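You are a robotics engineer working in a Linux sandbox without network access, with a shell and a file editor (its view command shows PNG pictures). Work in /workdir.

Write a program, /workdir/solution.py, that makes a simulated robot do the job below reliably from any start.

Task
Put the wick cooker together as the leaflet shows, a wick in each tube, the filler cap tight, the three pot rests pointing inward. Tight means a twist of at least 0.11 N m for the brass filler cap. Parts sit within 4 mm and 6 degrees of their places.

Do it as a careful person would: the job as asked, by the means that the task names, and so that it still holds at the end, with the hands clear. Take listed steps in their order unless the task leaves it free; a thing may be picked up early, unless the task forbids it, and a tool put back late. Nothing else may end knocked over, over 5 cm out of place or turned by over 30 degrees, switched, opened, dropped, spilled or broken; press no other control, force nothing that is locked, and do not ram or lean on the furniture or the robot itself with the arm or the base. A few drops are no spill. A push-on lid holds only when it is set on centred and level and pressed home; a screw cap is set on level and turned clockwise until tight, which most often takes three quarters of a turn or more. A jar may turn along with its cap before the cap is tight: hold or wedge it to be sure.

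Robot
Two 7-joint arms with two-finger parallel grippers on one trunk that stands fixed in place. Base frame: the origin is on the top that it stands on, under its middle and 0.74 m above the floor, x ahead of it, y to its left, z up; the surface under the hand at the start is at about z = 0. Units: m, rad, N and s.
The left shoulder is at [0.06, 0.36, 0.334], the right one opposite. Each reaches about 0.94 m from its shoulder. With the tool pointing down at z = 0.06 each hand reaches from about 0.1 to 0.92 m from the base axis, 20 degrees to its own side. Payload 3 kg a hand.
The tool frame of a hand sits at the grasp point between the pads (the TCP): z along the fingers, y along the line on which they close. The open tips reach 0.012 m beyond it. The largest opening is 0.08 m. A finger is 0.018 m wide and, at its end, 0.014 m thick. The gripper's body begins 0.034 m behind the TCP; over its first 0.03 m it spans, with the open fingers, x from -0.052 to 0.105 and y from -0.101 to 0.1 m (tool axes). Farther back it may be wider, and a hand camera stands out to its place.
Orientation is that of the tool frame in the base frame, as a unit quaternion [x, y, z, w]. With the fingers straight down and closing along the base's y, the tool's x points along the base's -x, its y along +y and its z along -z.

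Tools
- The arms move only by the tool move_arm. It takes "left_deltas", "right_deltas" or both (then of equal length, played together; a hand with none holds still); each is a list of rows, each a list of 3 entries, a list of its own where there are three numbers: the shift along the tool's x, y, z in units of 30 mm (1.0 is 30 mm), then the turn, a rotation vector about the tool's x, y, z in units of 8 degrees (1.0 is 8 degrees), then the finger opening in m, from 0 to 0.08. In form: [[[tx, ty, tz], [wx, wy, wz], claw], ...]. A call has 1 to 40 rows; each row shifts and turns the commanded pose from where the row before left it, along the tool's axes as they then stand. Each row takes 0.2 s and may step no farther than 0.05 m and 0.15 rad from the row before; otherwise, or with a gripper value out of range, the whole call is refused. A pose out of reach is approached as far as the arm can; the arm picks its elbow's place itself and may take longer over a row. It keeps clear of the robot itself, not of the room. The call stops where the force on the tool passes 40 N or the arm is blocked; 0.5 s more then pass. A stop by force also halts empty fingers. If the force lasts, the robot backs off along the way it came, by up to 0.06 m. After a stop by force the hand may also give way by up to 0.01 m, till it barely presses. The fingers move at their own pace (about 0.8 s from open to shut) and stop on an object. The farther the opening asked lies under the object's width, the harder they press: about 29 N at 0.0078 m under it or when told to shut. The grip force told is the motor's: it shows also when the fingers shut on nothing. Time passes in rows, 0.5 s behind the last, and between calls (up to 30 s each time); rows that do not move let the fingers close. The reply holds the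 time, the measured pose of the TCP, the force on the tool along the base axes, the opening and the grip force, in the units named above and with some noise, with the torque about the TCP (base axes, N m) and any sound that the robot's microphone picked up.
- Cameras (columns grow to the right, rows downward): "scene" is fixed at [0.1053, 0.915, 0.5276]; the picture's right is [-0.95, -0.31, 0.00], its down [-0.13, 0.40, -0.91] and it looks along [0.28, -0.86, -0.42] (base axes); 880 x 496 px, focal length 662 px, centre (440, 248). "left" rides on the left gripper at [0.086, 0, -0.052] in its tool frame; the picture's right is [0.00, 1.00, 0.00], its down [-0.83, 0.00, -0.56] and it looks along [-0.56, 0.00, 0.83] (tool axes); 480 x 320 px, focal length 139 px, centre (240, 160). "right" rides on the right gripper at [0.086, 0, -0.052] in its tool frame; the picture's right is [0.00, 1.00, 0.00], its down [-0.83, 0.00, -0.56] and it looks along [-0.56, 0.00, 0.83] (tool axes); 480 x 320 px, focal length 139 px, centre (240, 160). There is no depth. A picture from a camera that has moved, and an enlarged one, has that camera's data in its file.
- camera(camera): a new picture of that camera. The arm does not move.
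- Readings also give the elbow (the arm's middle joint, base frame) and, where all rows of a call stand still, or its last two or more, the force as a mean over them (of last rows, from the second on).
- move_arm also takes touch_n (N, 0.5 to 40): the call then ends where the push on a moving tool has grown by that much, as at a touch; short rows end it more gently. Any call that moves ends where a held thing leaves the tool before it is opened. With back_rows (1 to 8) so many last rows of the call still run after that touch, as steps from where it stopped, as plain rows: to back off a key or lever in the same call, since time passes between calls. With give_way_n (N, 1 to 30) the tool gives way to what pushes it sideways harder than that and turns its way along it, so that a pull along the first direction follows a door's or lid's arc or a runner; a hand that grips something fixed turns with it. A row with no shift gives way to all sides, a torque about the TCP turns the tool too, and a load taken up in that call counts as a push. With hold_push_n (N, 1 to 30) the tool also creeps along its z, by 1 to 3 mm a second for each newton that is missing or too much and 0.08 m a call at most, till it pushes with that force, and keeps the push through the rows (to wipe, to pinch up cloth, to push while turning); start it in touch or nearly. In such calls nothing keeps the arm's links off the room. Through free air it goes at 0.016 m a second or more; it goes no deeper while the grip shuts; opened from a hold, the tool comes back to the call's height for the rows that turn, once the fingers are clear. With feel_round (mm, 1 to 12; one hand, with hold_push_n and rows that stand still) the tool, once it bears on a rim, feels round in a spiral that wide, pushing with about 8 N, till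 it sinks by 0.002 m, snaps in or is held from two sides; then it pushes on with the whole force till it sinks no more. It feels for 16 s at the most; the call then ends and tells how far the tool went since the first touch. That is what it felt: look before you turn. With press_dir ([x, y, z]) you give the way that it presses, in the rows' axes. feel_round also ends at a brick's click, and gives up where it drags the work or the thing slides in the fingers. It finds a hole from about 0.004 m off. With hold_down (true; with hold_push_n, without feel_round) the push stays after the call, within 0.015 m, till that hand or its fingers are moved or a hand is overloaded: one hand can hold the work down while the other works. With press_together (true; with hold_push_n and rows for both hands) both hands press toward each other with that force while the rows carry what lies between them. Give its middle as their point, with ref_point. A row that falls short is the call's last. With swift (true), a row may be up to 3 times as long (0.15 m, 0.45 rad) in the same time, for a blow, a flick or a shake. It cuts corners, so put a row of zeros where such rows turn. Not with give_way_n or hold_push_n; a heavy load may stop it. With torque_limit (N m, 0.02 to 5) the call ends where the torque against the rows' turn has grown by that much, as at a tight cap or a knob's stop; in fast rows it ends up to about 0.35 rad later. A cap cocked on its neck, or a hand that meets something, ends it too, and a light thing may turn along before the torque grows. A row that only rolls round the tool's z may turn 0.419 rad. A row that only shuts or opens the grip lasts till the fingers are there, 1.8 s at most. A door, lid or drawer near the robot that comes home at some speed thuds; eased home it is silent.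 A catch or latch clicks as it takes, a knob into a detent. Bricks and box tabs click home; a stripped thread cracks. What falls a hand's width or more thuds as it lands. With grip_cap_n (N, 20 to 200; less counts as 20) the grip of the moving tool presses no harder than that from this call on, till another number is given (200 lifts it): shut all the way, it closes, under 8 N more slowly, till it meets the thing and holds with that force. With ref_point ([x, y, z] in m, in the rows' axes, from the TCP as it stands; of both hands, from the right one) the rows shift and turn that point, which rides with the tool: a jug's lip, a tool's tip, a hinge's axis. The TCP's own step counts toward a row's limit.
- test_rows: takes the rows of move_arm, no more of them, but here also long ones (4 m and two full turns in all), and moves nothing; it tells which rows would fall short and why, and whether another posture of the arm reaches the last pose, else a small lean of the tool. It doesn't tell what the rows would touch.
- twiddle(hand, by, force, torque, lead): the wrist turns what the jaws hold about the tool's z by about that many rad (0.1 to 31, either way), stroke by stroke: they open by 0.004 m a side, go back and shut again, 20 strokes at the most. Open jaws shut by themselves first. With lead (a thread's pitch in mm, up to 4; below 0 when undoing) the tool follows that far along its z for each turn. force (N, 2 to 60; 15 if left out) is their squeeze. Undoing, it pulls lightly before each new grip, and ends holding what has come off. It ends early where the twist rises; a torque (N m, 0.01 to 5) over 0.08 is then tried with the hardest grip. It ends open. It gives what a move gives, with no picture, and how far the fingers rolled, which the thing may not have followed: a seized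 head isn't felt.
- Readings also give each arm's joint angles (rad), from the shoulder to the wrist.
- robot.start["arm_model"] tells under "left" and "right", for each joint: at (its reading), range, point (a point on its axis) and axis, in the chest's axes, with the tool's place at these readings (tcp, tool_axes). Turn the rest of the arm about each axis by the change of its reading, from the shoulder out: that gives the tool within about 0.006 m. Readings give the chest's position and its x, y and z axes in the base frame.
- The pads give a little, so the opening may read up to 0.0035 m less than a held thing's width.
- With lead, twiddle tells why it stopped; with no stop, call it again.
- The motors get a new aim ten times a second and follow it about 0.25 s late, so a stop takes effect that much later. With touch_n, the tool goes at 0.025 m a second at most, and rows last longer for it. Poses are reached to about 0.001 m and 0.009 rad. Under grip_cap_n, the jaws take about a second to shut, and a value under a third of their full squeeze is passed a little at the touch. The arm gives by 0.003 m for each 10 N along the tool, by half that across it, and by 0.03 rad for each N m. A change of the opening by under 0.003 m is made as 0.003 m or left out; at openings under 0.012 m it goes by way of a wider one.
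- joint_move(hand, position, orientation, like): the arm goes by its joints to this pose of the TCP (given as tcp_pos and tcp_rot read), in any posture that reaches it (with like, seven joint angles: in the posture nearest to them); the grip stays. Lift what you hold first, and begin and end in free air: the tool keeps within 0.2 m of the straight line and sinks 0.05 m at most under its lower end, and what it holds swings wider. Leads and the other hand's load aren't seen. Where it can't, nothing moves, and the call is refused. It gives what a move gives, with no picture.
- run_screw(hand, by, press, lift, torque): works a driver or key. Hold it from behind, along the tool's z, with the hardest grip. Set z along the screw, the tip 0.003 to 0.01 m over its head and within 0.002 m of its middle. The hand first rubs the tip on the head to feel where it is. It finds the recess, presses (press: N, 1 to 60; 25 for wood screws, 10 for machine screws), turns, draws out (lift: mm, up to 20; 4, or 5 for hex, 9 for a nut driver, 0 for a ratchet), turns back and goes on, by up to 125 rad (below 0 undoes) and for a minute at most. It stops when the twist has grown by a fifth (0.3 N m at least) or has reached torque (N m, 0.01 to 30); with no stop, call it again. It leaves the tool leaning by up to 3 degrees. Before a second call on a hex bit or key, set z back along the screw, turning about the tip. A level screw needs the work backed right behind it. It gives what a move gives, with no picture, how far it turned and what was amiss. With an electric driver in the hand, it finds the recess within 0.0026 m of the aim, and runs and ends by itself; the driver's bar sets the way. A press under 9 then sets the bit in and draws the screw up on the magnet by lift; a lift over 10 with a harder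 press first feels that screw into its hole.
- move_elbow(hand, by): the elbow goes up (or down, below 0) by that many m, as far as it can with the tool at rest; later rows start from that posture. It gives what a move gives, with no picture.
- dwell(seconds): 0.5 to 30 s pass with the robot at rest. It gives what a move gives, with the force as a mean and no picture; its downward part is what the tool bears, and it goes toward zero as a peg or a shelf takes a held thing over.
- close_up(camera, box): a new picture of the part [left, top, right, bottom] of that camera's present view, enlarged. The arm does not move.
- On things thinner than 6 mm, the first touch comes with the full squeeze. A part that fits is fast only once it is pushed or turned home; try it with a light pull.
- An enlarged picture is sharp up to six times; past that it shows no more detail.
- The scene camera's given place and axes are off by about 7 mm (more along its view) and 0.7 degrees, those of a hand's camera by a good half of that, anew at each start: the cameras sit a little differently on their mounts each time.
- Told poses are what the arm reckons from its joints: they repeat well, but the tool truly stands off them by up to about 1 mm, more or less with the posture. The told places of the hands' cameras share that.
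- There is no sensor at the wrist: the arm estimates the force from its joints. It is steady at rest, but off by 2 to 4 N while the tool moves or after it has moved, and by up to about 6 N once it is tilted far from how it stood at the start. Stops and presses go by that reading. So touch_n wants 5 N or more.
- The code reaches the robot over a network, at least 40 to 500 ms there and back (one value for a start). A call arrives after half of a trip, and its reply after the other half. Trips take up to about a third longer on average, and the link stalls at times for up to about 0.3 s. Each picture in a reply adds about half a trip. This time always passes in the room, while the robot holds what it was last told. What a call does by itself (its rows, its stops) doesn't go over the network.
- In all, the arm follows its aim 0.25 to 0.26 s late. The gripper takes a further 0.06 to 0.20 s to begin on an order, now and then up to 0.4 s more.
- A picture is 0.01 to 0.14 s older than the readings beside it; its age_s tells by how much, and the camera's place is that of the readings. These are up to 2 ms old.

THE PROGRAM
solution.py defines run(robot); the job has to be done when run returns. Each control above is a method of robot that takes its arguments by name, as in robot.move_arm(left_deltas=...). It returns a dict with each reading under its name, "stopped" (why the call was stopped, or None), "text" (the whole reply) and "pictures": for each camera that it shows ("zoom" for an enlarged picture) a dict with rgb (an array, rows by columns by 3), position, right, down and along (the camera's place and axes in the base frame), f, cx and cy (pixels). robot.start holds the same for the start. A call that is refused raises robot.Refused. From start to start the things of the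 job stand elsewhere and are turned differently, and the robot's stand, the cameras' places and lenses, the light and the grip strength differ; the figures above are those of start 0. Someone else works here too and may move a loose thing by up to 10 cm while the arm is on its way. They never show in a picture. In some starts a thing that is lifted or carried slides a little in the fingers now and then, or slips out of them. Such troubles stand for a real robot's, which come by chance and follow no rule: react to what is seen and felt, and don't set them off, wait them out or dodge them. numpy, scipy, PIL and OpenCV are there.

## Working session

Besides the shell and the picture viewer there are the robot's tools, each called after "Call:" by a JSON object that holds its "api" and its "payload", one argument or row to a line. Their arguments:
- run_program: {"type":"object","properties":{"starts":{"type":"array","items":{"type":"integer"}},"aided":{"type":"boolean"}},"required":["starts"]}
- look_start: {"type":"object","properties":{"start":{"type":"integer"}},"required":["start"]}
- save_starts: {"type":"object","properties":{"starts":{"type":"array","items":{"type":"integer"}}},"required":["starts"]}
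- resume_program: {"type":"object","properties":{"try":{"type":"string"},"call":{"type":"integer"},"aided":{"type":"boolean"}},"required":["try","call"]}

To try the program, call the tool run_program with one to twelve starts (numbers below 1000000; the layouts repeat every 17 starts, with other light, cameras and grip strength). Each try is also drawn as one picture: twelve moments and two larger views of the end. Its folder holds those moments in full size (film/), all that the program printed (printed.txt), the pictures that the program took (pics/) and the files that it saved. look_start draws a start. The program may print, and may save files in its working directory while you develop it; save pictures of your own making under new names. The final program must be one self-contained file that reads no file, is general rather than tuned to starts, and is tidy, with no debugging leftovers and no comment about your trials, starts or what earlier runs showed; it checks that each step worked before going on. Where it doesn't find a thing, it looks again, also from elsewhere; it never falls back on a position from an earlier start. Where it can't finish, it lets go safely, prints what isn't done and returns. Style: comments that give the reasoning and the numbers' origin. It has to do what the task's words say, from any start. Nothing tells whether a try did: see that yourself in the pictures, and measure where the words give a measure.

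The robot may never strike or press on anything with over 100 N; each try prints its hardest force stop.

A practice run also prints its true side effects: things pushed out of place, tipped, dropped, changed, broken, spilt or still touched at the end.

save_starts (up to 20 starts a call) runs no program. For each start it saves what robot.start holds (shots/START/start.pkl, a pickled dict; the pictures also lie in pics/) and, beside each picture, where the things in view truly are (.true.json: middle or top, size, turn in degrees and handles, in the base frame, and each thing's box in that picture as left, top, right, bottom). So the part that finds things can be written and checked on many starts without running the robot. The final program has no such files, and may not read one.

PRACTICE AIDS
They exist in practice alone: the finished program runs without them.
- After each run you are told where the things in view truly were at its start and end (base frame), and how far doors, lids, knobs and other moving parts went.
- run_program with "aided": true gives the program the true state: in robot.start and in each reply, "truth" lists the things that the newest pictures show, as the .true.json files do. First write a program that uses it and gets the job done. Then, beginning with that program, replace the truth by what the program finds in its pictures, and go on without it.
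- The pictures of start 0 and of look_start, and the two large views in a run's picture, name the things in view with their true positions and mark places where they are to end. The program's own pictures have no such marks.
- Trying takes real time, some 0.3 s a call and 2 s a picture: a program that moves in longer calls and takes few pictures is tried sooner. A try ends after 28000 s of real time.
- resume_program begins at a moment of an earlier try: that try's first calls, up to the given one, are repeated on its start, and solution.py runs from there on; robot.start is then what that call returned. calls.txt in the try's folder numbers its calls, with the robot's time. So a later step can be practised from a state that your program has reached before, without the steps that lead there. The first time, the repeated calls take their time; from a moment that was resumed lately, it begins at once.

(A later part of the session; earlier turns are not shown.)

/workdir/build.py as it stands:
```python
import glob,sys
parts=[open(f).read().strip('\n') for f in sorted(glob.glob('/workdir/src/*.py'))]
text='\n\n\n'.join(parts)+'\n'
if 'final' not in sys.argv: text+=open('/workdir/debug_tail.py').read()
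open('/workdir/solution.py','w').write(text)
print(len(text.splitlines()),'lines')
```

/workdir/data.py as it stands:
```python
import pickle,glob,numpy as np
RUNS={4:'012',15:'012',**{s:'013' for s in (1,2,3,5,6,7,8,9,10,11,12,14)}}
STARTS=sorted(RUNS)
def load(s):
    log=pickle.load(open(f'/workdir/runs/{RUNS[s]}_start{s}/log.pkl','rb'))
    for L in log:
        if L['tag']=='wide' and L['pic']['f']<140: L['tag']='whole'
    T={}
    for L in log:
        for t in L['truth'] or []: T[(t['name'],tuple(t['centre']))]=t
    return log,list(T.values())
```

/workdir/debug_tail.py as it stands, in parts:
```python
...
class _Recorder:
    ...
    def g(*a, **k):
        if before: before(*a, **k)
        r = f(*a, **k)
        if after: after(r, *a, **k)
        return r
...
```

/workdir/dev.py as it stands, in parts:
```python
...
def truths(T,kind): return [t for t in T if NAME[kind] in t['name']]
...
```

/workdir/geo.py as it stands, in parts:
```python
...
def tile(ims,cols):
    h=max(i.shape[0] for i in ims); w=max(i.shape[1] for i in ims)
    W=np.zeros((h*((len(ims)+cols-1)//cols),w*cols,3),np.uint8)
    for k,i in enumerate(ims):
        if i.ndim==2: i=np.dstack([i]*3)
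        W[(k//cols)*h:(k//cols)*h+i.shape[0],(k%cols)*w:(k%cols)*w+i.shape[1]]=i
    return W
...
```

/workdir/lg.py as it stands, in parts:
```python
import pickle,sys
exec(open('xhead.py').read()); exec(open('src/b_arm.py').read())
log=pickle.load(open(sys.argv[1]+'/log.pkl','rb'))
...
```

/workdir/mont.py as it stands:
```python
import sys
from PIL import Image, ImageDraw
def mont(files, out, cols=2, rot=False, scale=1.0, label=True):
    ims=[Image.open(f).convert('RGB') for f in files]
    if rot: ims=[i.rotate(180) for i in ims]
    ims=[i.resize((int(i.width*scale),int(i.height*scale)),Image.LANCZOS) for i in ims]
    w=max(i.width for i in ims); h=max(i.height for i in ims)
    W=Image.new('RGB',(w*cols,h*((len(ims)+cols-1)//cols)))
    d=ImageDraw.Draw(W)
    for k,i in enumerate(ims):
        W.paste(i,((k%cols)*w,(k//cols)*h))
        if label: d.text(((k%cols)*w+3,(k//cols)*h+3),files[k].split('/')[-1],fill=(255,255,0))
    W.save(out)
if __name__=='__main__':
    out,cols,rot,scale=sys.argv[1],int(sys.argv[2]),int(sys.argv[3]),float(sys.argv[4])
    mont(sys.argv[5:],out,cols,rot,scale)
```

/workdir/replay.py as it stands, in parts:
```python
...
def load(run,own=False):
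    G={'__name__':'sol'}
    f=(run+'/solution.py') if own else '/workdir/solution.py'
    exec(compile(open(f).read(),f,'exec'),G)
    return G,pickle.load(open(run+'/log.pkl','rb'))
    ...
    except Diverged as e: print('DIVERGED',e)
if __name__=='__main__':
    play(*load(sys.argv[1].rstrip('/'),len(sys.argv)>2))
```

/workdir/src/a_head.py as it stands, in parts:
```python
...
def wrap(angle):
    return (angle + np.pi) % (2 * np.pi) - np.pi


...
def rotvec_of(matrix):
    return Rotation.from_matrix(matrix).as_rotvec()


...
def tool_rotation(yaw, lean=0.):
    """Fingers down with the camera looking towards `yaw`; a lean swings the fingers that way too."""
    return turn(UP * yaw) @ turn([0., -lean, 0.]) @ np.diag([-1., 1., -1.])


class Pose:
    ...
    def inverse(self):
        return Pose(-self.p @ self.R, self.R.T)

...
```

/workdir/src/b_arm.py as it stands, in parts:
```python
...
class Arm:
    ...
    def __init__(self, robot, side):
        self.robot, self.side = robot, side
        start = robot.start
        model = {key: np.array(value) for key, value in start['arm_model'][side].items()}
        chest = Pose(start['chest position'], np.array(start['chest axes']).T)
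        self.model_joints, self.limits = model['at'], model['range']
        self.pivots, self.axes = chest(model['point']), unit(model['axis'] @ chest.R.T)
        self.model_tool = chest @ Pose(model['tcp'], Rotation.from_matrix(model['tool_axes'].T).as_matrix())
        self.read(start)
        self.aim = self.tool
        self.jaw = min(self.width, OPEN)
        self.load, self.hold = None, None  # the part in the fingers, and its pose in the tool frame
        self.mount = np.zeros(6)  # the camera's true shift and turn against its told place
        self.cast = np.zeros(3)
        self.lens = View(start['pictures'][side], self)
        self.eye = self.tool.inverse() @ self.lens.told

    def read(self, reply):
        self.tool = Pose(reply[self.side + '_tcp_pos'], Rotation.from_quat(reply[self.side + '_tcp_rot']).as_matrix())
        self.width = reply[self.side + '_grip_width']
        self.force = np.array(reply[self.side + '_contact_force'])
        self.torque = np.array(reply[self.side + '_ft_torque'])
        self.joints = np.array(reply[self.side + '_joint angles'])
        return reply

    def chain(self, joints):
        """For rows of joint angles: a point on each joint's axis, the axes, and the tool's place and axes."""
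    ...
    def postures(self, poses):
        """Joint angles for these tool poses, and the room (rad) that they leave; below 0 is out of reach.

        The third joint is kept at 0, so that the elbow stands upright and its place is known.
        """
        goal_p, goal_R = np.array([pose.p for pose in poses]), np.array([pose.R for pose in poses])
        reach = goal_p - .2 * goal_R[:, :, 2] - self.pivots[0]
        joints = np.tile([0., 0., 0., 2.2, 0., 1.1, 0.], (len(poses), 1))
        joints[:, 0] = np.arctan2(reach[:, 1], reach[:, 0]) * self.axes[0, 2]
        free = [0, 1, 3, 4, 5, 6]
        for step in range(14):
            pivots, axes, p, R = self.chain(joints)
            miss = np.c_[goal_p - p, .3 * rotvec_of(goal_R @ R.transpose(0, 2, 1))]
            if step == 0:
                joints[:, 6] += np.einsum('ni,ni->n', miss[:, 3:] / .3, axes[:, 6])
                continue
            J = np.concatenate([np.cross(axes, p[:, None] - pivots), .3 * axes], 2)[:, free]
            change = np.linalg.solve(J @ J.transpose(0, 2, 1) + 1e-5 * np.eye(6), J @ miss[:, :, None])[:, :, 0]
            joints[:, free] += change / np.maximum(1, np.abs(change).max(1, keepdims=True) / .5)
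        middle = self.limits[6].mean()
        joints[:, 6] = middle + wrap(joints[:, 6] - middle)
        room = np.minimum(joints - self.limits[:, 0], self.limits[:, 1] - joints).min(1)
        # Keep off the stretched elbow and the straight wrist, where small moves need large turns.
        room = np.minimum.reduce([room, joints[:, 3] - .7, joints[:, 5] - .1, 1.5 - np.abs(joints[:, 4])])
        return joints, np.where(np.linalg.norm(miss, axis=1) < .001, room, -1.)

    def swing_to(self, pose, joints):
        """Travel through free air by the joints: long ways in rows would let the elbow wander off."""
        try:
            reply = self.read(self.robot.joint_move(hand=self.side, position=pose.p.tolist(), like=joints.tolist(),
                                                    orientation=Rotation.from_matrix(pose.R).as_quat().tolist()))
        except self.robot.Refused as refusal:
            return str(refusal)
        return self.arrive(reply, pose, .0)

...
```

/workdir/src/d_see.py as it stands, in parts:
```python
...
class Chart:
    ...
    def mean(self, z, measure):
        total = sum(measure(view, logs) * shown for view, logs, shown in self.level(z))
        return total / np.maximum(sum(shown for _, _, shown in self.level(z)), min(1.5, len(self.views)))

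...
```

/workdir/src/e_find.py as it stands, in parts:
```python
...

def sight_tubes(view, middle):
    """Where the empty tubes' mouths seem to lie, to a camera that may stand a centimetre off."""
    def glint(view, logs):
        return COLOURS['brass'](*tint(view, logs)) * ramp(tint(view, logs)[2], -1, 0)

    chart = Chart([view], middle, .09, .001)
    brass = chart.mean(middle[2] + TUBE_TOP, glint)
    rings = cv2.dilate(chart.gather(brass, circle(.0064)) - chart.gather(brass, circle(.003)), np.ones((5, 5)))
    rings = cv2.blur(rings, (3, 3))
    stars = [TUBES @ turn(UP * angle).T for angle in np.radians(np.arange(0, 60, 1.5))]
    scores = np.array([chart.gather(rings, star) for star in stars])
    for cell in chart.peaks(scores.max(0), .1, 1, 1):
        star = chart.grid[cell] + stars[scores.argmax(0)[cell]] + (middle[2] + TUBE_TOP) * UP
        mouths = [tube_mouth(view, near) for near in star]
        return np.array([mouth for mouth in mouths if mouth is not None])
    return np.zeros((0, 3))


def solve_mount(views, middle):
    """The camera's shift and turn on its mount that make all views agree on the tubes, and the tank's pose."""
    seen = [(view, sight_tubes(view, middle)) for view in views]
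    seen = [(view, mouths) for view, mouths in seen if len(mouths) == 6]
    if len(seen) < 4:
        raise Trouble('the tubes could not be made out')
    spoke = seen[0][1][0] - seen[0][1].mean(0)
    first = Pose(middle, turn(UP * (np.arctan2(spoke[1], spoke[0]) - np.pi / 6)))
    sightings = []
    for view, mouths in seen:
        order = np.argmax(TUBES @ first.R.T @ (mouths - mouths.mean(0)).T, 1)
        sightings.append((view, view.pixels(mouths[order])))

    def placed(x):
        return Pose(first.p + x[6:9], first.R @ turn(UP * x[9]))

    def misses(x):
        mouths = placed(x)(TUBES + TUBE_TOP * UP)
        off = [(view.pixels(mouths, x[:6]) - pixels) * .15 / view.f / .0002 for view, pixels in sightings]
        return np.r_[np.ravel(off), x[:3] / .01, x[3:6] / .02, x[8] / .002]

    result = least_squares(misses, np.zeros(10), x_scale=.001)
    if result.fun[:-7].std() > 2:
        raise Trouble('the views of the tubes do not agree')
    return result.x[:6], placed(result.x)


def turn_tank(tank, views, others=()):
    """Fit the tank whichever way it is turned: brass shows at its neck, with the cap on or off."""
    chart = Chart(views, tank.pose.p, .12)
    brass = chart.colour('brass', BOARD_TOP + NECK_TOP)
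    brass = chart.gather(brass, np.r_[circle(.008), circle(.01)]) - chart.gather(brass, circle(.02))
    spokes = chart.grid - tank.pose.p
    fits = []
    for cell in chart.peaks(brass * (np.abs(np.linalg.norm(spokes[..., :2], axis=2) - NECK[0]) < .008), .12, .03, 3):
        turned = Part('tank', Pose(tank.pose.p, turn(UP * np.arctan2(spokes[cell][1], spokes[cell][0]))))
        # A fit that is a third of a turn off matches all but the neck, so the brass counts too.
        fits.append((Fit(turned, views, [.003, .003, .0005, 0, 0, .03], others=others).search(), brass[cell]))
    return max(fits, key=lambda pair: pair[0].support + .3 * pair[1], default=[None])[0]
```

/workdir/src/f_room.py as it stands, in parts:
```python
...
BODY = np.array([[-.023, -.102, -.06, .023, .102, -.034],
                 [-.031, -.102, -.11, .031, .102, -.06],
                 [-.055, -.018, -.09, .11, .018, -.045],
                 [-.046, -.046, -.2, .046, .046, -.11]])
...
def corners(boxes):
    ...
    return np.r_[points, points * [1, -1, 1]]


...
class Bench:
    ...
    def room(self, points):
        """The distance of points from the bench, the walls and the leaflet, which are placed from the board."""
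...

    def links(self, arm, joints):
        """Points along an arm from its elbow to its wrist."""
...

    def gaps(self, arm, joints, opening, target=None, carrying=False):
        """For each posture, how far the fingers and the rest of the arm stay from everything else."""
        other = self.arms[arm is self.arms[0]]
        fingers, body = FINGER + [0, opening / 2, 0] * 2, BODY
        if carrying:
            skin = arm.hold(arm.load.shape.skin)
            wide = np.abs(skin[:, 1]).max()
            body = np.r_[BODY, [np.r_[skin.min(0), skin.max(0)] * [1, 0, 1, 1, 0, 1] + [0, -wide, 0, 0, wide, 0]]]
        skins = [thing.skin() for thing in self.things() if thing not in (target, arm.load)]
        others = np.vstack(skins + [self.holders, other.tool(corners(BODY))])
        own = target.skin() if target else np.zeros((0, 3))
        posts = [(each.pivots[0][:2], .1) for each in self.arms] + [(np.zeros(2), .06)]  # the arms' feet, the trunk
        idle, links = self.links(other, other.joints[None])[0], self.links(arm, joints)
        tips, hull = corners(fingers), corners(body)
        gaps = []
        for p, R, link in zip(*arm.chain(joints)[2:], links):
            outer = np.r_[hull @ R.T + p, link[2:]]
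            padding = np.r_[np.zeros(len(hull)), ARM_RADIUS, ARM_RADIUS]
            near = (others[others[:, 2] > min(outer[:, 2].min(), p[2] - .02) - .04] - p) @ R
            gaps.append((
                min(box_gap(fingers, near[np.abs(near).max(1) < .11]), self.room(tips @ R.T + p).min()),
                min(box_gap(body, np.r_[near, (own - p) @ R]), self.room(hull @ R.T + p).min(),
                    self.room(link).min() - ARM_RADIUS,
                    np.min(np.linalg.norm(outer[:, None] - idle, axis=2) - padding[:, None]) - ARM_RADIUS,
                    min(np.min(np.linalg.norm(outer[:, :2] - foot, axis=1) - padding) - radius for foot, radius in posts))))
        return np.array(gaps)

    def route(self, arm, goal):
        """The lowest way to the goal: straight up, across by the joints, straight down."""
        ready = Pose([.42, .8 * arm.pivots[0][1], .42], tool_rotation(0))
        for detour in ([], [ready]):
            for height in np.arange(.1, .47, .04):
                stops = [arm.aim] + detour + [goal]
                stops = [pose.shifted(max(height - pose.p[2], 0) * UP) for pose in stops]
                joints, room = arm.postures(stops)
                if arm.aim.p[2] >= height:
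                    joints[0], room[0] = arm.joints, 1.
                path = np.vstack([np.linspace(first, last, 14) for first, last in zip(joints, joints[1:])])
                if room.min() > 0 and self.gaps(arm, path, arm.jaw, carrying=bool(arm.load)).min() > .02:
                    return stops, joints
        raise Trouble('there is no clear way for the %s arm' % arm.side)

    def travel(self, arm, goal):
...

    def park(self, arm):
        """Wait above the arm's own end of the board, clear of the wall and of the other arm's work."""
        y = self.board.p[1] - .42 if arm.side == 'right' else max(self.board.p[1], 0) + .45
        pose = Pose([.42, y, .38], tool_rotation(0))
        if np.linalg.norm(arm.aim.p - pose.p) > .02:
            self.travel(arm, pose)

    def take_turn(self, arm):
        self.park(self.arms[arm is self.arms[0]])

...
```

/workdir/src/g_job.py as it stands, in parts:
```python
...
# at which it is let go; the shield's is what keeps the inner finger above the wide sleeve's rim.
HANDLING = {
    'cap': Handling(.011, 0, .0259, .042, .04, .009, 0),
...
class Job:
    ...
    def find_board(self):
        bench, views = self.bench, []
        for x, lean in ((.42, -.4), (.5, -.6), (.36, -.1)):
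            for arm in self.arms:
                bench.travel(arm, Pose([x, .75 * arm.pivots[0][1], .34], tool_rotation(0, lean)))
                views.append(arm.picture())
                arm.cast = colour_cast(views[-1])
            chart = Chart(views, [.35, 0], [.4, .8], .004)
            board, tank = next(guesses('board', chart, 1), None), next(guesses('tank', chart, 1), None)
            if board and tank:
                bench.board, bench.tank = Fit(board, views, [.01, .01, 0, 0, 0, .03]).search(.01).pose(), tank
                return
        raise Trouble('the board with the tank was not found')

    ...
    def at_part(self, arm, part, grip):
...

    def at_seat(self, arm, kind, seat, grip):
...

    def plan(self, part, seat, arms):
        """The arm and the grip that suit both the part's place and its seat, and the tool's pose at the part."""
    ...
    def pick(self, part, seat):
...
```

Call:
{"api": "run_program", "payload": {
  "starts": [0],
  "aided": true
}}

```text
start 0: the program ran to its end; ended at 7 s after 5 calls; force stops 0; side effects: none; picture: runs/017_start0/film.png
truly, at the start (base frame, m): green fuel tank middle [0.362, 0.068, 0.062], turned -90.0 degrees; cotton wick middle [0.252, -0.102, 0.041], turned -90.0 degrees; cotton wick middle [0.252, -0.15, 0.041], turned -90.0 degrees; cotton wick middle [0.252, -0.198, 0.041], turned -90.0 degrees; cotton wick middle [0.302, -0.102, 0.041], turned -90.0 degrees; cotton wick middle [0.302, -0.15, 0.041], turned -90.0 degrees; cotton wick middle [0.302, -0.198, 0.041], turned -90.0 degrees; narrow burner sleeve middle [0.311, 0.404, 0.051], turned -13.0 degrees; wide burner sleeve middle [0.281, 0.271, 0.051], turned 110.0 degrees; wind shield middle [0.432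, 0.278, 0.054], turned -90.0 degrees; flame spreader middle [0.257, -0.258, 0.021], turned -87.0 degrees; iron pot rest middle [0.438, -0.097, 0.072], turned 0.0 degrees; iron pot rest middle [0.438, -0.147, 0.072], turned 0.0 degrees; iron pot rest middle [0.439, -0.197, 0.072], turned 0.0 degrees; brass filler cap middle [0.443, -0.26, 0.016], turned 75.0 degrees; leaflet middle [0.627, 0.105, 0.133], turned -90.0 degrees
truly, at the end (base frame, m): green fuel tank middle [0.362, 0.068, 0.062], turned -90.0 degrees; cotton wick middle [0.252, -0.102, 0.041], turned -90.0 degrees; cotton wick middle [0.252, -0.15, 0.041], turned -90.0 degrees; cotton wick middle [0.252, -0.198, 0.041], turned -90.0 degrees; cotton wick middle [0.302, -0.102, 0.041], turned -90.0 degrees; cotton wick middle [0.302, -0.15, 0.041], turned -90.0 degrees; cotton wick middle [0.302, -0.198, 0.041], turned -90.0 degrees; narrow burner sleeve middle [0.311, 0.404, 0.051], turned -13.0 degrees; wide burner sleeve middle [0.281, 0.271, 0.051], turned 110.0 degrees; wind shield middle [0.432, 0.278, 0.054], turned -90.0 degrees; flame spreader middle [0.257, -0.258, 0.021], turned -87.0 degrees; iron pot rest middle [0.438, -0.097, 0.072], turned 0.0 degrees; iron pot rest middle [0.438, -0.147, 0.072], turned 0.0 degrees; iron pot rest middle [0.439, -0.197, 0.072], turned 0.0 degrees; brass filler cap middle [0.443, -0.26, 0.016], turned 75.0 degrees; leaflet middle [0.627, 0.105, 0.133], turned -90.0 degrees
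Not done: there is no clear way for the left arm.
Traceback (most recent call last):
  File "solution.py", line 1323, in run
    try: _run(_Recorder(robot))
         ~~~~^^^^^^^^^^^^^^^^^^
  File "solution.py", line 1267, in run
    job.bench.park(arm)
    ~~~~~~~~~~~~~~^^^^^
  File "solution.py", line 835, in park
    self.travel(arm, pose)
    ~~~~~~~~~~~^^^^^^^^^^^
  File "solution.py", line 817, in travel
    stops, joints = self.route(arm, goal)
                    ~~~~~~~~~~^^^^^^^^^^^
  File "solution.py", line 814, in route
    raise Trouble('there is no clear way for the %s arm' % arm.side)
<run_path>.Trouble: there is no clear way for the left arm
calls 6 t 7 cpu 1
```

```bash
cd /workdir; python - <<'E'
s=open('src/f_room.py').read()
s=s.replace('''                if room.min() > 0 and self.gaps(arm, path, arm.jaw, carrying=bool(arm.load)).min() > .02:
                    return stops, joints
''','''                if room.min() > 0:
                    gaps = self.gaps(arm, path, arm.jaw, carrying=bool(arm.load)).min(1)
                    # Where the ends are close to a wall at any height, the way between may be as close.
                    if gaps.min() > (.02 if height < .33 else min(.02, gaps[0] - .003, gaps[-1] - .003)):
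                        return stops, joints
''')
open('src/f_room.py','w').write(s)
E
python build.py; ls shots/0 shots/0/pics; python - <<'E'
import json,glob
for s in (1,15):
    T={}
    for f in glob.glob(f'/workdir/shots/{s}/pics/*.true.json'):
        d=json.load(open(f))
        for t in (d if isinstance(d,list) else d.get('things',d)): T[(t['name'],tuple(t.get('centre',[])))]=t
    print(s,len(T),[k[0] for k in T])
E
```

```text
1329 lines
shots/0:
pics
start.pkl

shots/0/pics:
000_left.json
000_left.png
000_left.true.json
000_right.json
000_right.png
000_right.true.json
000_scene.json
000_scene.png
000_scene.true.json
1 16 ['green fuel tank', 'cotton wick', 'cotton wick', 'cotton wick', 'cotton wick', 'cotton wick', 'cotton wick', 'narrow burner sleeve', 'wide burner sleeve', 'wind shield', 'flame spreader', 'iron pot rest', 'iron pot rest', 'iron pot rest', 'brass filler cap', 'leaflet']
15 16 ['green fuel tank', 'cotton wick', 'cotton wick', 'cotton wick', 'cotton wick', 'cotton wick', 'cotton wick', 'narrow burner sleeve', 'wind shield', 'flame spreader', 'iron pot rest', 'iron pot rest', 'iron pot rest', 'brass filler cap', 'leaflet', 'blue napkin']
```

```bash
cd /workdir; cat > fake.py <<'E'
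"""kinematic dry run of the planner with truth in place of pictures"""
import sys,json,glob,pickle,time,numpy as np,data
NAME={'cap':'filler cap','spreader':'spreader','wick':'cotton wick','rest':'pot rest','narrow':'narrow','wide':'wide','shield':'shield','tank':'tank'}
def world(s):
    T={}
    for f in glob.glob(f'/workdir/shots/{s}/pics/*.true.json'):
        d=json.load(open(f))
        for t in (d if isinstance(d,list) else d.get('things',d)): T[(t['name'],tuple(t.get('centre',[])))]=t
    T=list(T.values())
    if s in data.STARTS: T+=[t for t in data.load(s)[1] if not any(t['name']==u['name'] for u in T)]
    return T
def dry(s,verbose=False,tweak=None):
    G={'__name__':'sol'}; src='\n'.join(open(f).read() for f in sorted(glob.glob('/workdir/src/*.py'))); exec(compile(src,'src','exec'),G)
    Pose,turn,UP,Part,Rot=G['Pose'],G['turn'],G['UP'],G['Part'],G['Rotation']
    T=world(s); start=pickle.load(open(f'/workdir/shots/{s}/start.pkl','rb'))
    lf=[t for t in T if t['name']=='leaflet'][0]; Rb=turn(UP*np.radians(lf['yaw']+90))
    board=Pose(np.r_[lf['centre'][:2],0]-Rb@[.2755,.083,0],Rb)
    parts=[]
    for k,n in NAME.items():
        for t in T:
            if n in t['name']:
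                h=G['SHAPES'][k].height; c=np.array(t['centre'])
                R=turn(UP*np.radians(t['yaw']+{'rest':180,'tank':-90}.get(k,0)))
                if t['tilt']>2:
                    l=board.inverse()(c); d=np.abs(l[:2])-[.15,.36]; i=d.argmax(); out=board.R[:,i]*np.sign(l[i])
                    R=turn(np.cross(UP,out)*np.radians(t['tilt']))
                parts.append(Part(k,Pose(c-R@([.017,0,.064] if k=='rest' else [0,0,h/2]),R)))
    if tweak: tweak(G,board,parts)
    tank=[p for p in parts if p.kind=='tank'][0]; parts.remove(tank)
    class Robot:
        class Refused(Exception): pass
        def __init__(r): r.start=start; r.state=dict(start); r.n=0; r.pics=0; r.width={}
        def put(r,side,P,j=None):
            a=[a for a in r.job.arms if a.side==side][0]
            if j is None:
                j,room=a.postures([P]); j=j[0]
                if room[0]<-.05: print('   ROW OUT OF REACH',side,P.p,room)
            r.state[side+'_tcp_pos']=P.p; r.state[side+'_tcp_rot']=Rot.from_matrix(P.R).as_quat(); r.state[side+'_joint angles']=j
            r.n+=1; return dict(r.state,stopped=None,text='')
        def pose(r,side): return Pose(r.state[side+'_tcp_pos'],Rot.from_quat(r.state[side+'_tcp_rot']).as_matrix())
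        def move_arm(r,**k):
            side='left' if 'left_deltas' in k else 'right'; P=r.pose(side)
            for t,w,c in k[side+'_deltas']: P=P@Pose(np.array(t)*.03,turn(np.array(w)*np.radians(8)))
            r.state[side+'_grip_width']=c if c>0 else G['HANDLING'][r.kind].width
            return r.put(side,P)
        def joint_move(r,hand,position,orientation,like): return r.put(hand,Pose(position,Rot.from_quat(orientation).as_matrix()),np.array(like))
        def twiddle(r,hand,**k): return dict(r.put(hand,r.pose(hand)),stopped='the twist at the wrist rose to the torque asked for')
        def dwell(r,**k): return dict(r.state,stopped=None,text='')
    robot=Robot()
    class V:
        def __init__(v,arm): v.arm,v.tool=arm,arm.tool; robot.pics+=1
    G['Arm'].picture=lambda a,points=None: V(a)
    def ok(f,*a): f.support=1.; return f
    G['Fit'].search=G['Fit'].descend=ok
    G['colour_cast']=lambda v: np.zeros(3); G['Chart']=lambda views,middle,half,*a: (middle,half)
    def guesses(k,ch,n):
        if k=='board': yield Part(k,board)
        elif k=='tank': yield Part(k,tank.pose)
        elif n: yield from [Part(k,p.pose) for p in parts if p.kind==k and np.all(np.abs(p.pose.p-ch[0])[:2]<ch[1])]
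    G['guesses']=guesses; G['sight_tubes']=lambda v,m: tank.pose(G['TUBES']); G['solve_mount']=lambda v,m:(np.zeros(6),tank.pose) if len(v)>=4 else 1/0
    G['turn_tank']=lambda t,v,o=(): ok(G['Fit'](tank,v,np.zeros(6)))
    G['locate']=lambda p,v,*a,**k: ok(G['Fit'](p,v,np.zeros(6)))
    Job=G['Job']; init=Job.__init__
    def i2(j,r): robot.job=j; init(j,r)
    Job.__init__=i2; pick=Job.pick; out=[]
    def p2(j,part,*a):
        robot.kind=part.kind; arm=pick(j,part,*a); R=arm.hold.inverse().R
        out.append('%s:%s%.0f'%(part.kind[:2],arm.side[0],abs(np.degrees(np.arcsin(R[2,0]))))); return arm
    Job.pick=p2
    if hasattr(Job,'cap_holds'): Job.cap_holds=lambda *a: True
    t0=time.time(); G['run'](robot); print(s,' '.join(out),'calls',robot.n,'pics',robot.pics,'%.0fs'%(time.time()-t0),flush=True)
if __name__=='__main__':
    for s in map(int,sys.argv[1:]): dry(s)
E
export OMP_NUM_THREADS=1 OPENBLAS_NUM_THREADS=1; python fake.py 0
```

```text
twiddle the twist at the wrist rose to the torque asked for 
The cooker is put together.
0 ca:l15 wi:l0 wi:l0 wi:l0 wi:l0 wi:l0 wi:l0 na:l30 wi:l30 sh:l0 sp:l0 re:l15 re:l0 re:l0 calls 299 pics 111 14s
```

```bash
cd /workdir; cat > t6.py <<'E'
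import fake,numpy as np,sys
np.set_printoptions(suppress=True,linewidth=200,precision=3)
def tweak(G,board,parts):
    Job=G['Job']; plan=Job.plan
    def p(j,part,seat,arms):
        if len(arms)>1:
            print(part.kind,part.pose.p)
            for lean,grip in list(G['grips'](part.kind))[:1]:
                for arm in arms:
                    for nm,(pose,c) in (('part',j.at_part(arm,part,grip)),('seat',j.at_seat(arm,part.kind,seat,grip))):
                        jt,room=arm.postures([pose]); print('   ',arm.side,nm,'%.2f'%c,jt[0],room,j.bench.gaps(arm,jt,G['HANDLING'][part.kind].opening,part)[0])
        return plan(j,part,seat,arms)
    Job.plan=p
fake.dry(int(sys.argv[1]),tweak=tweak)
E
python t6.py 0 | awk 'NR<=10 || (NR>35 && NR<=60)'; python -c "
import pickle; s=pickle.load(open('shots/0/start.pkl','rb')); print(s['arm_model']['right']['range'])"
```

```text
cap [ 0.443 -0.26   0.008]
    right part inf [ 0.255  0.34   0.     2.691  0.     0.111 -1.054] [0.011] [0.005 0.005]
    right seat inf [ 1.105  0.279  0.     2.466  0.     0.397 -2.036] [0.297] [ 0.011 -0.124]
    left part 2.14 [ 1.018  0.981  0.     1.364 -0.     0.797 -0.292] [0.664] [0.005 0.004]
    left seat 1.15 [ 0.936  0.057  0.     2.836 -0.     0.249  0.936] [0.149] [0.011 0.015]
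twiddle the twist at the wrist rose to the torque asked for 
wick [ 0.302 -0.102  0.008]
    right part 1.58 [ 0.817  0.121  0.     2.852 -0.     0.168 -2.847] [0.068] [0.011 0.027]
    right seat inf [ 0.989  0.18   0.     2.437  0.     0.524 -2.153] [0.424] [ 0.006 -0.01 ]
    left part 0.42 [ 1.088  0.413  0.     2.311 -0.     0.418  1.612] [0.318] [0.011 0.027]
    left seat 0.72 [ 0.793 -0.065  0.     2.781 -0.     0.425 -1.302] [0.256] [0.006 0.028]
narrow [0.311 0.404 0.009]
    right part inf [1.253 1.293 0.    0.617 0.    1.232 1.48 ] [-0.083] [0.023 0.025]
    right seat inf [ 0.956  0.218  0.     2.316  0.     0.607 -2.185] [0.507] [-0.    -0.123]
    left part inf [-0.173 -0.164  0.     3.16  -0.     0.145 -0.4  ] [-0.123] [ 0.023 -0.018]
    left seat 0.53 [ 0.769 -0.028  0.     2.662 -0.     0.507  1.292] [0.375] [0.007 0.046]
wide [0.281 0.271 0.009]
    right part 0.25 [ 1.279  0.586  0.     1.905  0.     0.651 -0.903] [0.551] [0.069 0.03 ]
    right seat inf [ 0.899  0.116  0.     2.449 -0.     0.577 -2.243] [0.477] [-0.004 -0.111]
    left part inf [ 0.541 -0.359  0.     3.318 -0.     0.182 -3.822] [-0.281] [ 0.069 -0.068]
    left seat 1.21 [ 0.744  0.074  0.     2.508 -0.     0.56  -1.351] [0.46] [-0.004  0.031]
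shield [0.432 0.278 0.008]
    right part 0.19 [1.131 0.879 0.    1.333 0.    0.93  0.084] [0.633] [0.081 0.035]
    right seat inf [ 0.877  0.047  0.     2.488 -0.     0.607 -2.265] [0.507] [ 0.001 -0.113]
    left part 0.39 [ 0.298  0.152  0.     2.607 -0.     0.383 -2.059] [0.283] [0.068 0.035]
    left seat 1.44 [ 0.771  0.08   0.     2.443 -0.     0.619 -1.585] [0.519] [0.001 0.047]
spreader [ 0.257 -0.258  0.008]
    right part inf [ 0.478  0.154  0.     3.19   0.    -0.202  1.997] [-0.302] [ 0.014 -0.051]
    right seat inf [ 0.956  0.161  0.     2.309 -0.     0.672 -2.185] [0.572] [ 0.007 -0.098]
    left part 0.24 [ 1.262  0.745  0.     1.793 -0.     0.603 -0.78 ] [0.503] [0.014 0.034]
    left seat 0.36 [ 0.769 -0.101  0.     2.653 -0.     0.59   1.292] [0.384] [0.007 0.053]
rest [ 0.455 -0.097  0.008]
    right part 1.17 [ 0.587  0.157  0.     2.488 -0.     0.497 -2.554] [0.397] [0.013 0.01 ]
    right seat inf [ 0.939 -0.069  0.     2.589 -0.     0.622 -0.108] [0.448] [ 0.02 -0.08]
    left part 0.29 [ 0.858  0.449  0.     2.016 -0.     0.676 -2.284] [0.576] [0.013 0.026]
[[-2.86234, 2.86234], [-1.72788, 1.72788], [-2.86234, 2.86234], [0.10472, 3.03687], [-2.86234, 2.86234], [-0.57596, 3.12414], [-3.64774, 2.07694]]
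```

```bash
cd /workdir; python - <<'E'
s=open('src/b_arm.py').read()
a=s.index("        The third joint is kept at 0"); b=s.index("    def swing_to")
s=s[:a]+'''        A weak spring holds the third and fifth joints near 0, so that the elbow stands upright.
        """
        goal_p, goal_R = np.array([pose.p for pose in poses]), np.array([pose.R for pose in poses])
        reach = goal_p - .2 * goal_R[:, :, 2] - self.pivots[0]
        joints = np.tile([0., 0., 0., 2.2, 0., 1.1, 0.], (len(poses), 1))
        joints[:, 0] = np.arctan2(reach[:, 1], reach[:, 0]) * self.axes[0, 2]
        for step, stiffness in enumerate(np.geomspace(1e-2, 1e-6, 16)):
            pivots, axes, p, R = self.chain(joints)
            miss = np.c_[goal_p - p, .3 * rotvec_of(goal_R @ R.transpose(0, 2, 1))]
            if step == 0:
                joints[:, 6] += np.einsum('ni,ni->n', miss[:, 3:] / .3, axes[:, 6])
                continue
            J = np.concatenate([np.cross(axes, p[:, None] - pivots), .3 * axes], 2)
            spring = stiffness * np.array([0, 0, 8, 0, 1, 0, 0])
            change = np.linalg.solve(J @ J.transpose(0, 2, 1) + np.diag(spring + stiffness / 4),
                                     J @ miss[:, :, None] - (spring * joints)[:, :, None])[:, :, 0]
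            joints += change / np.maximum(1, np.abs(change).max(1, keepdims=True) / .5)
        middle = self.limits[6].mean()
        joints[:, 6] = middle + wrap(joints[:, 6] - middle)
        room = np.minimum(joints - self.limits[:, 0], self.limits[:, 1] - joints).min(1)
        # Keep off the stretched elbow and the twisted forearm, where small moves need large turns.
        room = np.minimum.reduce([room, joints[:, 3] - .7, 1.5 - np.abs(joints[:, 4]), .8 - np.abs(joints[:, 2])])
        return joints, np.where(np.linalg.norm(miss, axis=1) < .001, room, -1.)

'''+s[b:]
open('src/b_arm.py','w').write(s)
s=open('src/f_room.py').read()
s=s.replace('''        others = np.vstack(skins + [self.holders, other.tool(corners(BODY))])
''','''        others = np.vstack(skins + [self.holders, self.parking(other)(corners(BODY))])
''').replace("idle, links = self.links(other, other.joints[None])[0], self.links(arm, joints)","idle, links = self.links(other, other.postures([self.parking(other)])[0])[0], self.links(arm, joints)")
a=s.index("    def park(self"); b=s.index("    def take_turn")
s=s[:a]+'''    def parking(self, arm):
        """Where an arm waits: above its own end of the board, clear of the wall and of the other's work."""
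        y = self.board.p[1] - .42 if arm.side == 'right' else max(self.board.p[1], 0) + .45
        return Pose([.42, y, .38], tool_rotation(0))

    def park(self, arm):
        if np.linalg.norm(arm.aim.p - self.parking(arm).p) > .02:
            self.travel(arm, self.parking(arm))

'''+s[b:]
s=s.replace('''"""For each posture, how far the fingers and the rest of the arm stay from everything else."""''','''"""For each posture, how far the fingers and the rest of the arm stay from all else, the other arm parked."""''')
open('src/f_room.py','w').write(s)
E
export OMP_NUM_THREADS=1 OPENBLAS_NUM_THREADS=1; (python fake.py 0 1 2 3 4 5 6 7 8 > v/o1.txt 2>&1 & python fake.py 9 10 11 12 13 14 15 16 > v/o2.txt 2>&1; wait); cat v/o1.txt v/o2.txt | grep -v "^twiddle\|^The cooker"
```

```text
Trying again: there is no clear way for the right arm.
Trying again: there is no clear way for the right arm.
Trying again: there is no clear way for the right arm.
Not done: there is no clear way for the right arm.
0 ca:r15 wi:l0 wi:l0 wi:l0 wi:l0 wi:l0 wi:l0 calls 177 pics 69 13s
Trying again: there is no clear way for the right arm.
Trying again: there is no clear way for the right arm.
Trying again: there is no clear way for the right arm.
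Not done: there is no clear way for the right arm.
1 ca:r30 wi:l0 wi:l0 wi:l0 wi:l0 wi:l0 wi:l0 calls 180 pics 73 15s
2 ca:r15 wi:l0 wi:l0 wi:l0 wi:l0 wi:l0 wi:l0 na:r0 wi:r0 sh:l0 sp:l15 re:r0 re:r0 re:l0 calls 309 pics 111 19s
3 ca:r15 wi:l0 wi:l0 wi:l0 wi:l0 wi:l0 wi:l0 na:r45 wi:r0 sh:l0 sp:l0 re:r0 re:r0 re:l0 calls 302 pics 111 18s
4 ca:l0 wi:l0 wi:l0 wi:l0 wi:l0 wi:l0 wi:l0 na:l15 wi:r15 sh:l0 sp:l0 re:r0 re:r0 re:l0 calls 304 pics 111 18s
Trying again: the filler cap cannot be reached.
Trying again: the filler cap cannot be reached.
Trying again: the filler cap cannot be reached.
Not done: the filler cap cannot be reached.
5  calls 41 pics 23 3s
6 ca:r0 wi:l0 wi:l0 wi:l0 wi:l0 wi:l0 wi:l0 na:r30 wi:r15 sh:l0 sp:l0 re:r0 re:r0 re:l0 calls 300 pics 111 18s
Trying again: there is no clear way for the left arm.
Trying again: there is no clear way for the left arm.
Trying again: there is no clear way for the left arm.
Not done: there is no clear way for the left arm.
7 ca:r15 wi:l0 wi:l0 wi:l0 wi:l0 wi:l0 wi:l0 na:r0 wi:r0 sh:l0 sp:l15 calls 235 pics 90 17s
Trying again: the filler cap cannot be reached.
Trying again: the filler cap cannot be reached.
Trying again: the filler cap cannot be reached.
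Not done: the filler cap cannot be reached.
8  calls 42 pics 23 3s
9 ca:r15 wi:l0 wi:l0 wi:l0 wi:l0 wi:l0 wi:l0 na:r0 wi:r0 sh:l0 sp:l0 re:r0 re:l0 re:r0 calls 307 pics 111 20s
Trying again: there is no clear way for the left arm.
Trying again: there is no clear way for the left arm.
Trying again: there is no clear way for the left arm.
Not done: there is no clear way for the left arm.
10 ca:l45 wi:l0 wi:l0 wi:l0 wi:l0 wi:l0 wi:l0 na:r15 wi:r15 sh:l0 sp:l15 calls 247 pics 90 18s
Trying again: there is no clear way for the right arm.
Trying again: there is no clear way for the right arm.
Trying again: there is no clear way for the right arm.
Not done: there is no clear way for the right arm.
11 ca:r0 wi:l0 wi:l0 wi:l0 wi:l0 wi:l0 wi:l0 calls 201 pics 76 14s
12 ca:l0 wi:l0 wi:l0 wi:l0 wi:l0 wi:l0 wi:l15 na:l45 wi:r15 sh:l0 sp:l0 re:r0 re:l0 re:l0 calls 293 pics 110 20s
13 ca:r15 wi:l0 wi:l0 wi:l0 wi:l0 wi:l0 wi:l0 na:r15 wi:r0 sh:l0 sp:l0 re:r0 re:r0 re:l0 calls 300 pics 111 19s
14 ca:r0 wi:l0 wi:l0 wi:l0 wi:l0 wi:l0 wi:l0 na:r30 wi:r0 sh:l0 sp:l0 re:r0 re:r0 re:r0 calls 292 pics 111 20s
15 ca:r45 wi:l0 wi:l15 wi:l15 wi:l15 wi:r30 wi:r45 na:r0 wi:r0 sh:l0 sp:r15 re:r15 re:r0 re:r0 calls 297 pics 109 20s
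16 ca:l0 wi:l0 wi:l0 wi:l0 wi:l0 wi:l0 wi:l0 na:r0 wi:r0 sh:l0 sp:r15 re:r0 re:r0 re:r0 calls 299 pics 111 19s
```

```bash
cd /workdir; ls runs/017_start0/film runs/013_start2/film; python mont.py v/a.png 3 0 0.6 shots/2/pics/000_scene.png shots/4/pics/000_scene.png shots/9/pics/000_scene.png shots/12/pics/000_scene.png shots/15/pics/000_scene.png $(ls runs/013_start2/film/* | tail -1); python - <<'E'
import pickle
for s in range(17): print(pickle.load(open(f'/workdir/shots/{s}/start.pkl','rb'))['pictures']['scene']['position'],end=' ')
E
```

```text
runs/013_start2/film:
00_0s.png
01_11s.png
02_19s.png
03_30s.png
04_42s.png
05_48s.png
06_62s.png
07_67s.png
08_78s.png
09_91s.png
10_97s.png
11_107s.png

runs/017_start0/film:
00_0s.png
01_0s.png
02_0s.png
03_7s.png
04_7s.png
05_7s.png
06_7s.png
07_7s.png
08_7s.png
09_7s.png
10_7s.png
11_7s.png
[0.1053 0.915  0.5276] [-0.0266 -0.0064  1.0555] [-0.0083  0.0823  0.9852] [ 0.0374 -0.1081  1.0889] [ 0.0492 -0.0466  1.12  ] [-0.0402  0.0977  1.0525] [0.0351 0.0074 1.0641] [ 0.0586 -0.0107  1.09  ] [ 0.0782 -0.0505  1.1231] [-0.0957 -0.0087  0.8842] [0.0708 0.6832 0.7179] [-0.8958  1.2071  1.5185] [-2.0000e-04 -6.6700e-02  1.0393e+00] [-0.0227 -0.0769  1.0431] [-0.1028 -0.0859  1.3515] [-0.159  -0.6699  0.7872] [0.0749 0.8107 0.5519] 
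```

View /workdir/v/a.png

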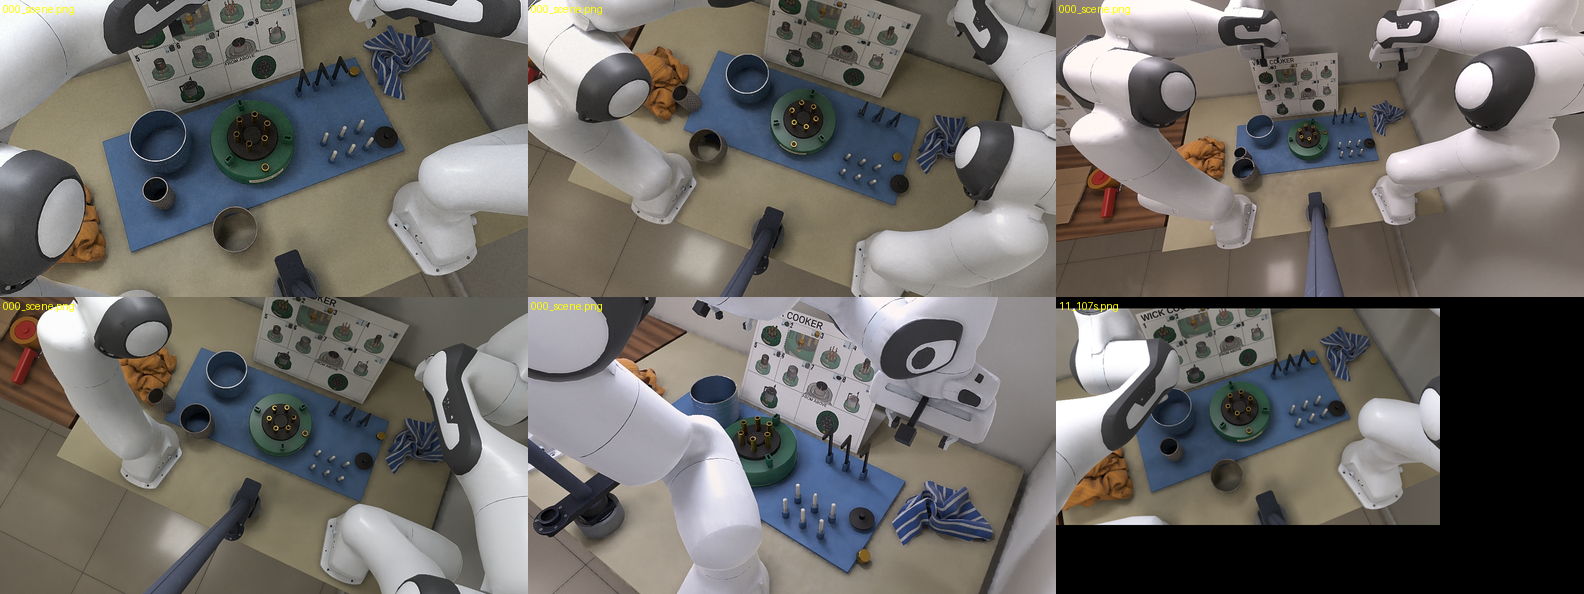

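```bash
cd /workdir; python - <<'E'
s=open('src/f_room.py').read()
a=s.index('        """Where an arm waits'); b=s.index("    def park(self")
s=s[:a]+'''        """Where an arm waits for the other: the left one out to its side, the right one high up by the wall."""
        return Pose([.4, .7, .42] if arm.side == 'left' else [.45, self.board.p[1] - .43, .6], tool_rotation(0))

'''+s[b:]
open('src/f_room.py','w').write(s)
E
cat > t6.py <<'E'
import fake,numpy as np,sys
np.set_printoptions(suppress=True,linewidth=200,precision=3)
def tweak(G,board,parts):
    Job=G['Job']; plan=Job.plan
    def p(j,part,seat,arms):
        if part.kind==sys.argv[2]:
            print(part.kind,part.pose.p,board.inverse()(part.pose.p),[ (q.kind,q.pose.p-part.pose.p) for q in parts if 0<np.linalg.norm(q.pose.p-part.pose.p)<.08])
            for lean,grip in list(G['grips'](part.kind)):
                for arm in arms:
                    poses=[part.pose@s@grip for s in G['spins'](part.kind)]
                    jt,room=arm.postures(poses); g=j.bench.gaps(arm,jt,G['HANDLING'][part.kind].opening,part)
                    i=np.argmax(np.where(room>.05,g.min(1),-1))
                    print('%3.0f'%np.degrees(lean),arm.side,'n',(room>.05).sum(),'spin',15*i,g[i],'%.2f'%j.at_part(arm,part,grip)[1],'%.2f'%j.at_seat(arm,part.kind,seat,grip)[1])
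            sys.exit()
        return plan(j,part,seat,arms)
    Job.plan=p
fake.dry(int(sys.argv[1]),tweak=tweak)
E
python t6.py 8 cap; python t6.py 5 cap
```

```text
cap [ 0.479 -0.282  0.008] [ 0.133 -0.217  0.008] [('rest', array([-0.023,  0.035, -0.   ]))]
  0 right n 22 spin 210 [ 0.005 -0.003] inf 0.71
  0 left n 21 spin 210 [ 0.005 -0.003] inf 0.78
 15 right n 18 spin 30 [ 0.005 -0.002] inf 0.36
 15 left n 15 spin 285 [-0.002 -0.016] inf 0.44
-15 right n 24 spin 225 [ 0.005 -0.004] inf 0.32
-15 left n 13 spin 105 [-0.002 -0.016] inf 0.39
 30 right n 12 spin 330 [ 0.005 -0.012] inf 2.01
 30 left n 13 spin 270 [-0.004 -0.011] inf inf
-30 right n 15 spin 150 [ 0.005 -0.012] inf 0.30
-30 left n 12 spin 90 [-0.004 -0.011] inf 0.34
 45 right n 14 spin 345 [ 0.005 -0.021] inf 3.36
 45 left n 9 spin 225 [-0.006 -0.026] inf 3.03
-45 right n 14 spin 150 [ 0.005 -0.013] inf 0.30
-45 left n 10 spin 90 [-0.004  0.004] inf 0.33
cap [ 0.519 -0.31   0.006] [ 0.159 -0.269  0.006] []
  0 right n 21 spin 15 [ 0.004 -0.047] inf 0.84
  0 left n 0 spin 0 [ 0.006 -0.017] inf 0.63
 15 right n 21 spin 0 [ 0.003 -0.021] inf 0.64
 15 left n 0 spin 0 [0.008 0.003] inf 0.69
-15 right n 22 spin 180 [ 0.003 -0.021] inf 0.64
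-15 left n 0 spin 0 [-0.006 -0.011] inf 0.36
 30 right n 20 spin 0 [0.003 0.001] inf 1.04
 30 left n 6 spin 345 [-0.005 -0.003] inf 0.64
-30 right n 23 spin 180 [0.003 0.001] inf 0.93
-30 left n 4 spin 165 [-0.005 -0.003] inf 0.24
 45 right n 14 spin 60 [-0.001 -0.002] inf inf
 45 left n 8 spin 0 [ 0.004 -0.005] inf 1.34
-45 right n 20 spin 240 [-0.001 -0.002] inf inf
-45 left n 7 spin 180 [ 0.004 -0.005] inf 0.32
```

```bash
cd /workdir; cat > t2.py <<'E'
from dev import *
for s in STARTS:
    T=load(s)[1]
    b=[t for t in T if 'board' in t['name']][0]; B=Pose(b['centre']*np.array([1,1,0]),turn(UP*np.radians(b['yaw']+90))).inverse()
    l=[t for t in T if 'leaflet' in t['name']][0]
    print(s,b['centre'][:2],b['yaw'],'leaf',B(l['centre'])[:2].round(3),l['yaw']-b['yaw'],*['%s %s'%(k,B(truths(T,k)[0]['centre'])[:2].round(3)) for k in ('tank','cap','spreader','rest','wick')])
E
python t2.py
```

```text
1 [0.362, 0.018] -90.0 leaf [ 0.267 -0.02 ] 0.0 tank [-0.029 -0.02 ] cap [ 0.045 -0.365] spreader [-0.02  -0.322] rest [ 0.076 -0.165] wick [-0.11 -0.17]
2 [0.362, -0.032] -90.0 leaf [0.26 0.  ] 0.0 tank [0. 0.] cap [ 0.102 -0.332] spreader [-0.103 -0.325] rest [ 0.076 -0.165] wick [-0.11 -0.17]
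3 [0.362, 0.018] -90.0 leaf [ 0.273 -0.031] 0.0 tank [0. 0.] cap [ 0.097 -0.343] spreader [-0.071 -0.357] rest [ 0.076 -0.165] wick [-0.11 -0.17]
4 [0.362, 0.018] -90.0 leaf [ 0.271 -0.004] 0.0 tank [0. 0.] cap [-0.001 -0.321] spreader [-0.081 -0.352] rest [ 0.076 -0.165] wick [-0.11 -0.17]
5 [0.362, 0.018] -90.0 leaf [0.267 0.026] 1.0 tank [-0.009 -0.009] cap [ 0.16  -0.328] spreader [-0.062 -0.331] rest [ 0.076 -0.165] wick [-0.11 -0.17]
6 [0.362, 0.018] -90.0 leaf [ 0.265 -0.005] 1.0 tank [0. 0.] cap [ 0.088 -0.354] spreader [-0.02  -0.322] rest [ 0.076 -0.165] wick [-0.11 -0.17]
7 [0.351, 0.021] -89.0 leaf [0.275 0.083] 0.0 tank [ 0.021 -0.013] cap [ 0.122 -0.298] spreader [-0.069 -0.368] rest [ 0.075 -0.165] wick [-0.111 -0.169]
8 [0.362, 0.018] -90.0 leaf [0.26 0.  ] 0.0 tank [0. 0.] cap [ 0.117 -0.3  ] spreader [-0.096 -0.353] rest [ 0.076 -0.165] wick [-0.11 -0.17]
9 [0.362, 0.018] -90.0 leaf [0.273 0.004] 0.0 tank [-0.003 -0.018] cap [ 0.122 -0.329] spreader [-0.056 -0.329] rest [ 0.077 -0.165] wick [-0.11 -0.17]
10 [0.362, 0.018] -90.0 leaf [0.271 0.037] 0.0 tank [0. 0.] cap [ 0.152 -0.356] spreader [-0.1   -0.372] rest [ 0.076 -0.165] wick [-0.11 -0.17]
11 [0.362, 0.018] -90.0 leaf [0.26 0.  ] 0.0 tank [ 0.006 -0.02 ] cap [ 0.052 -0.332] spreader [ 0.135 -0.327] rest [ 0.076 -0.165] wick [-0.11 -0.17]
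12 [0.302, 0.023] -89.0 leaf [ 0.271 -0.044] 0.0 tank [-0.017 -0.02 ] cap [ 0.085 -0.347] spreader [-0.019 -0.323] rest [ 0.077 -0.165] wick [-0.109 -0.171]
14 [0.362, 0.018] -90.0 leaf [0.272 0.014] 0.0 tank [-0.021 -0.024] cap [ 0.099 -0.357] spreader [-0.005 -0.329] rest [ 0.076 -0.165] wick [-0.11 -0.17]
15 [0.362, -0.182] -90.0 leaf [0.26 0.  ] 0.0 tank [0. 0.] cap [-0.1   -0.369] spreader [-0.02  -0.322] rest [ 0.077 -0.165] wick [-0.11 -0.17]
```

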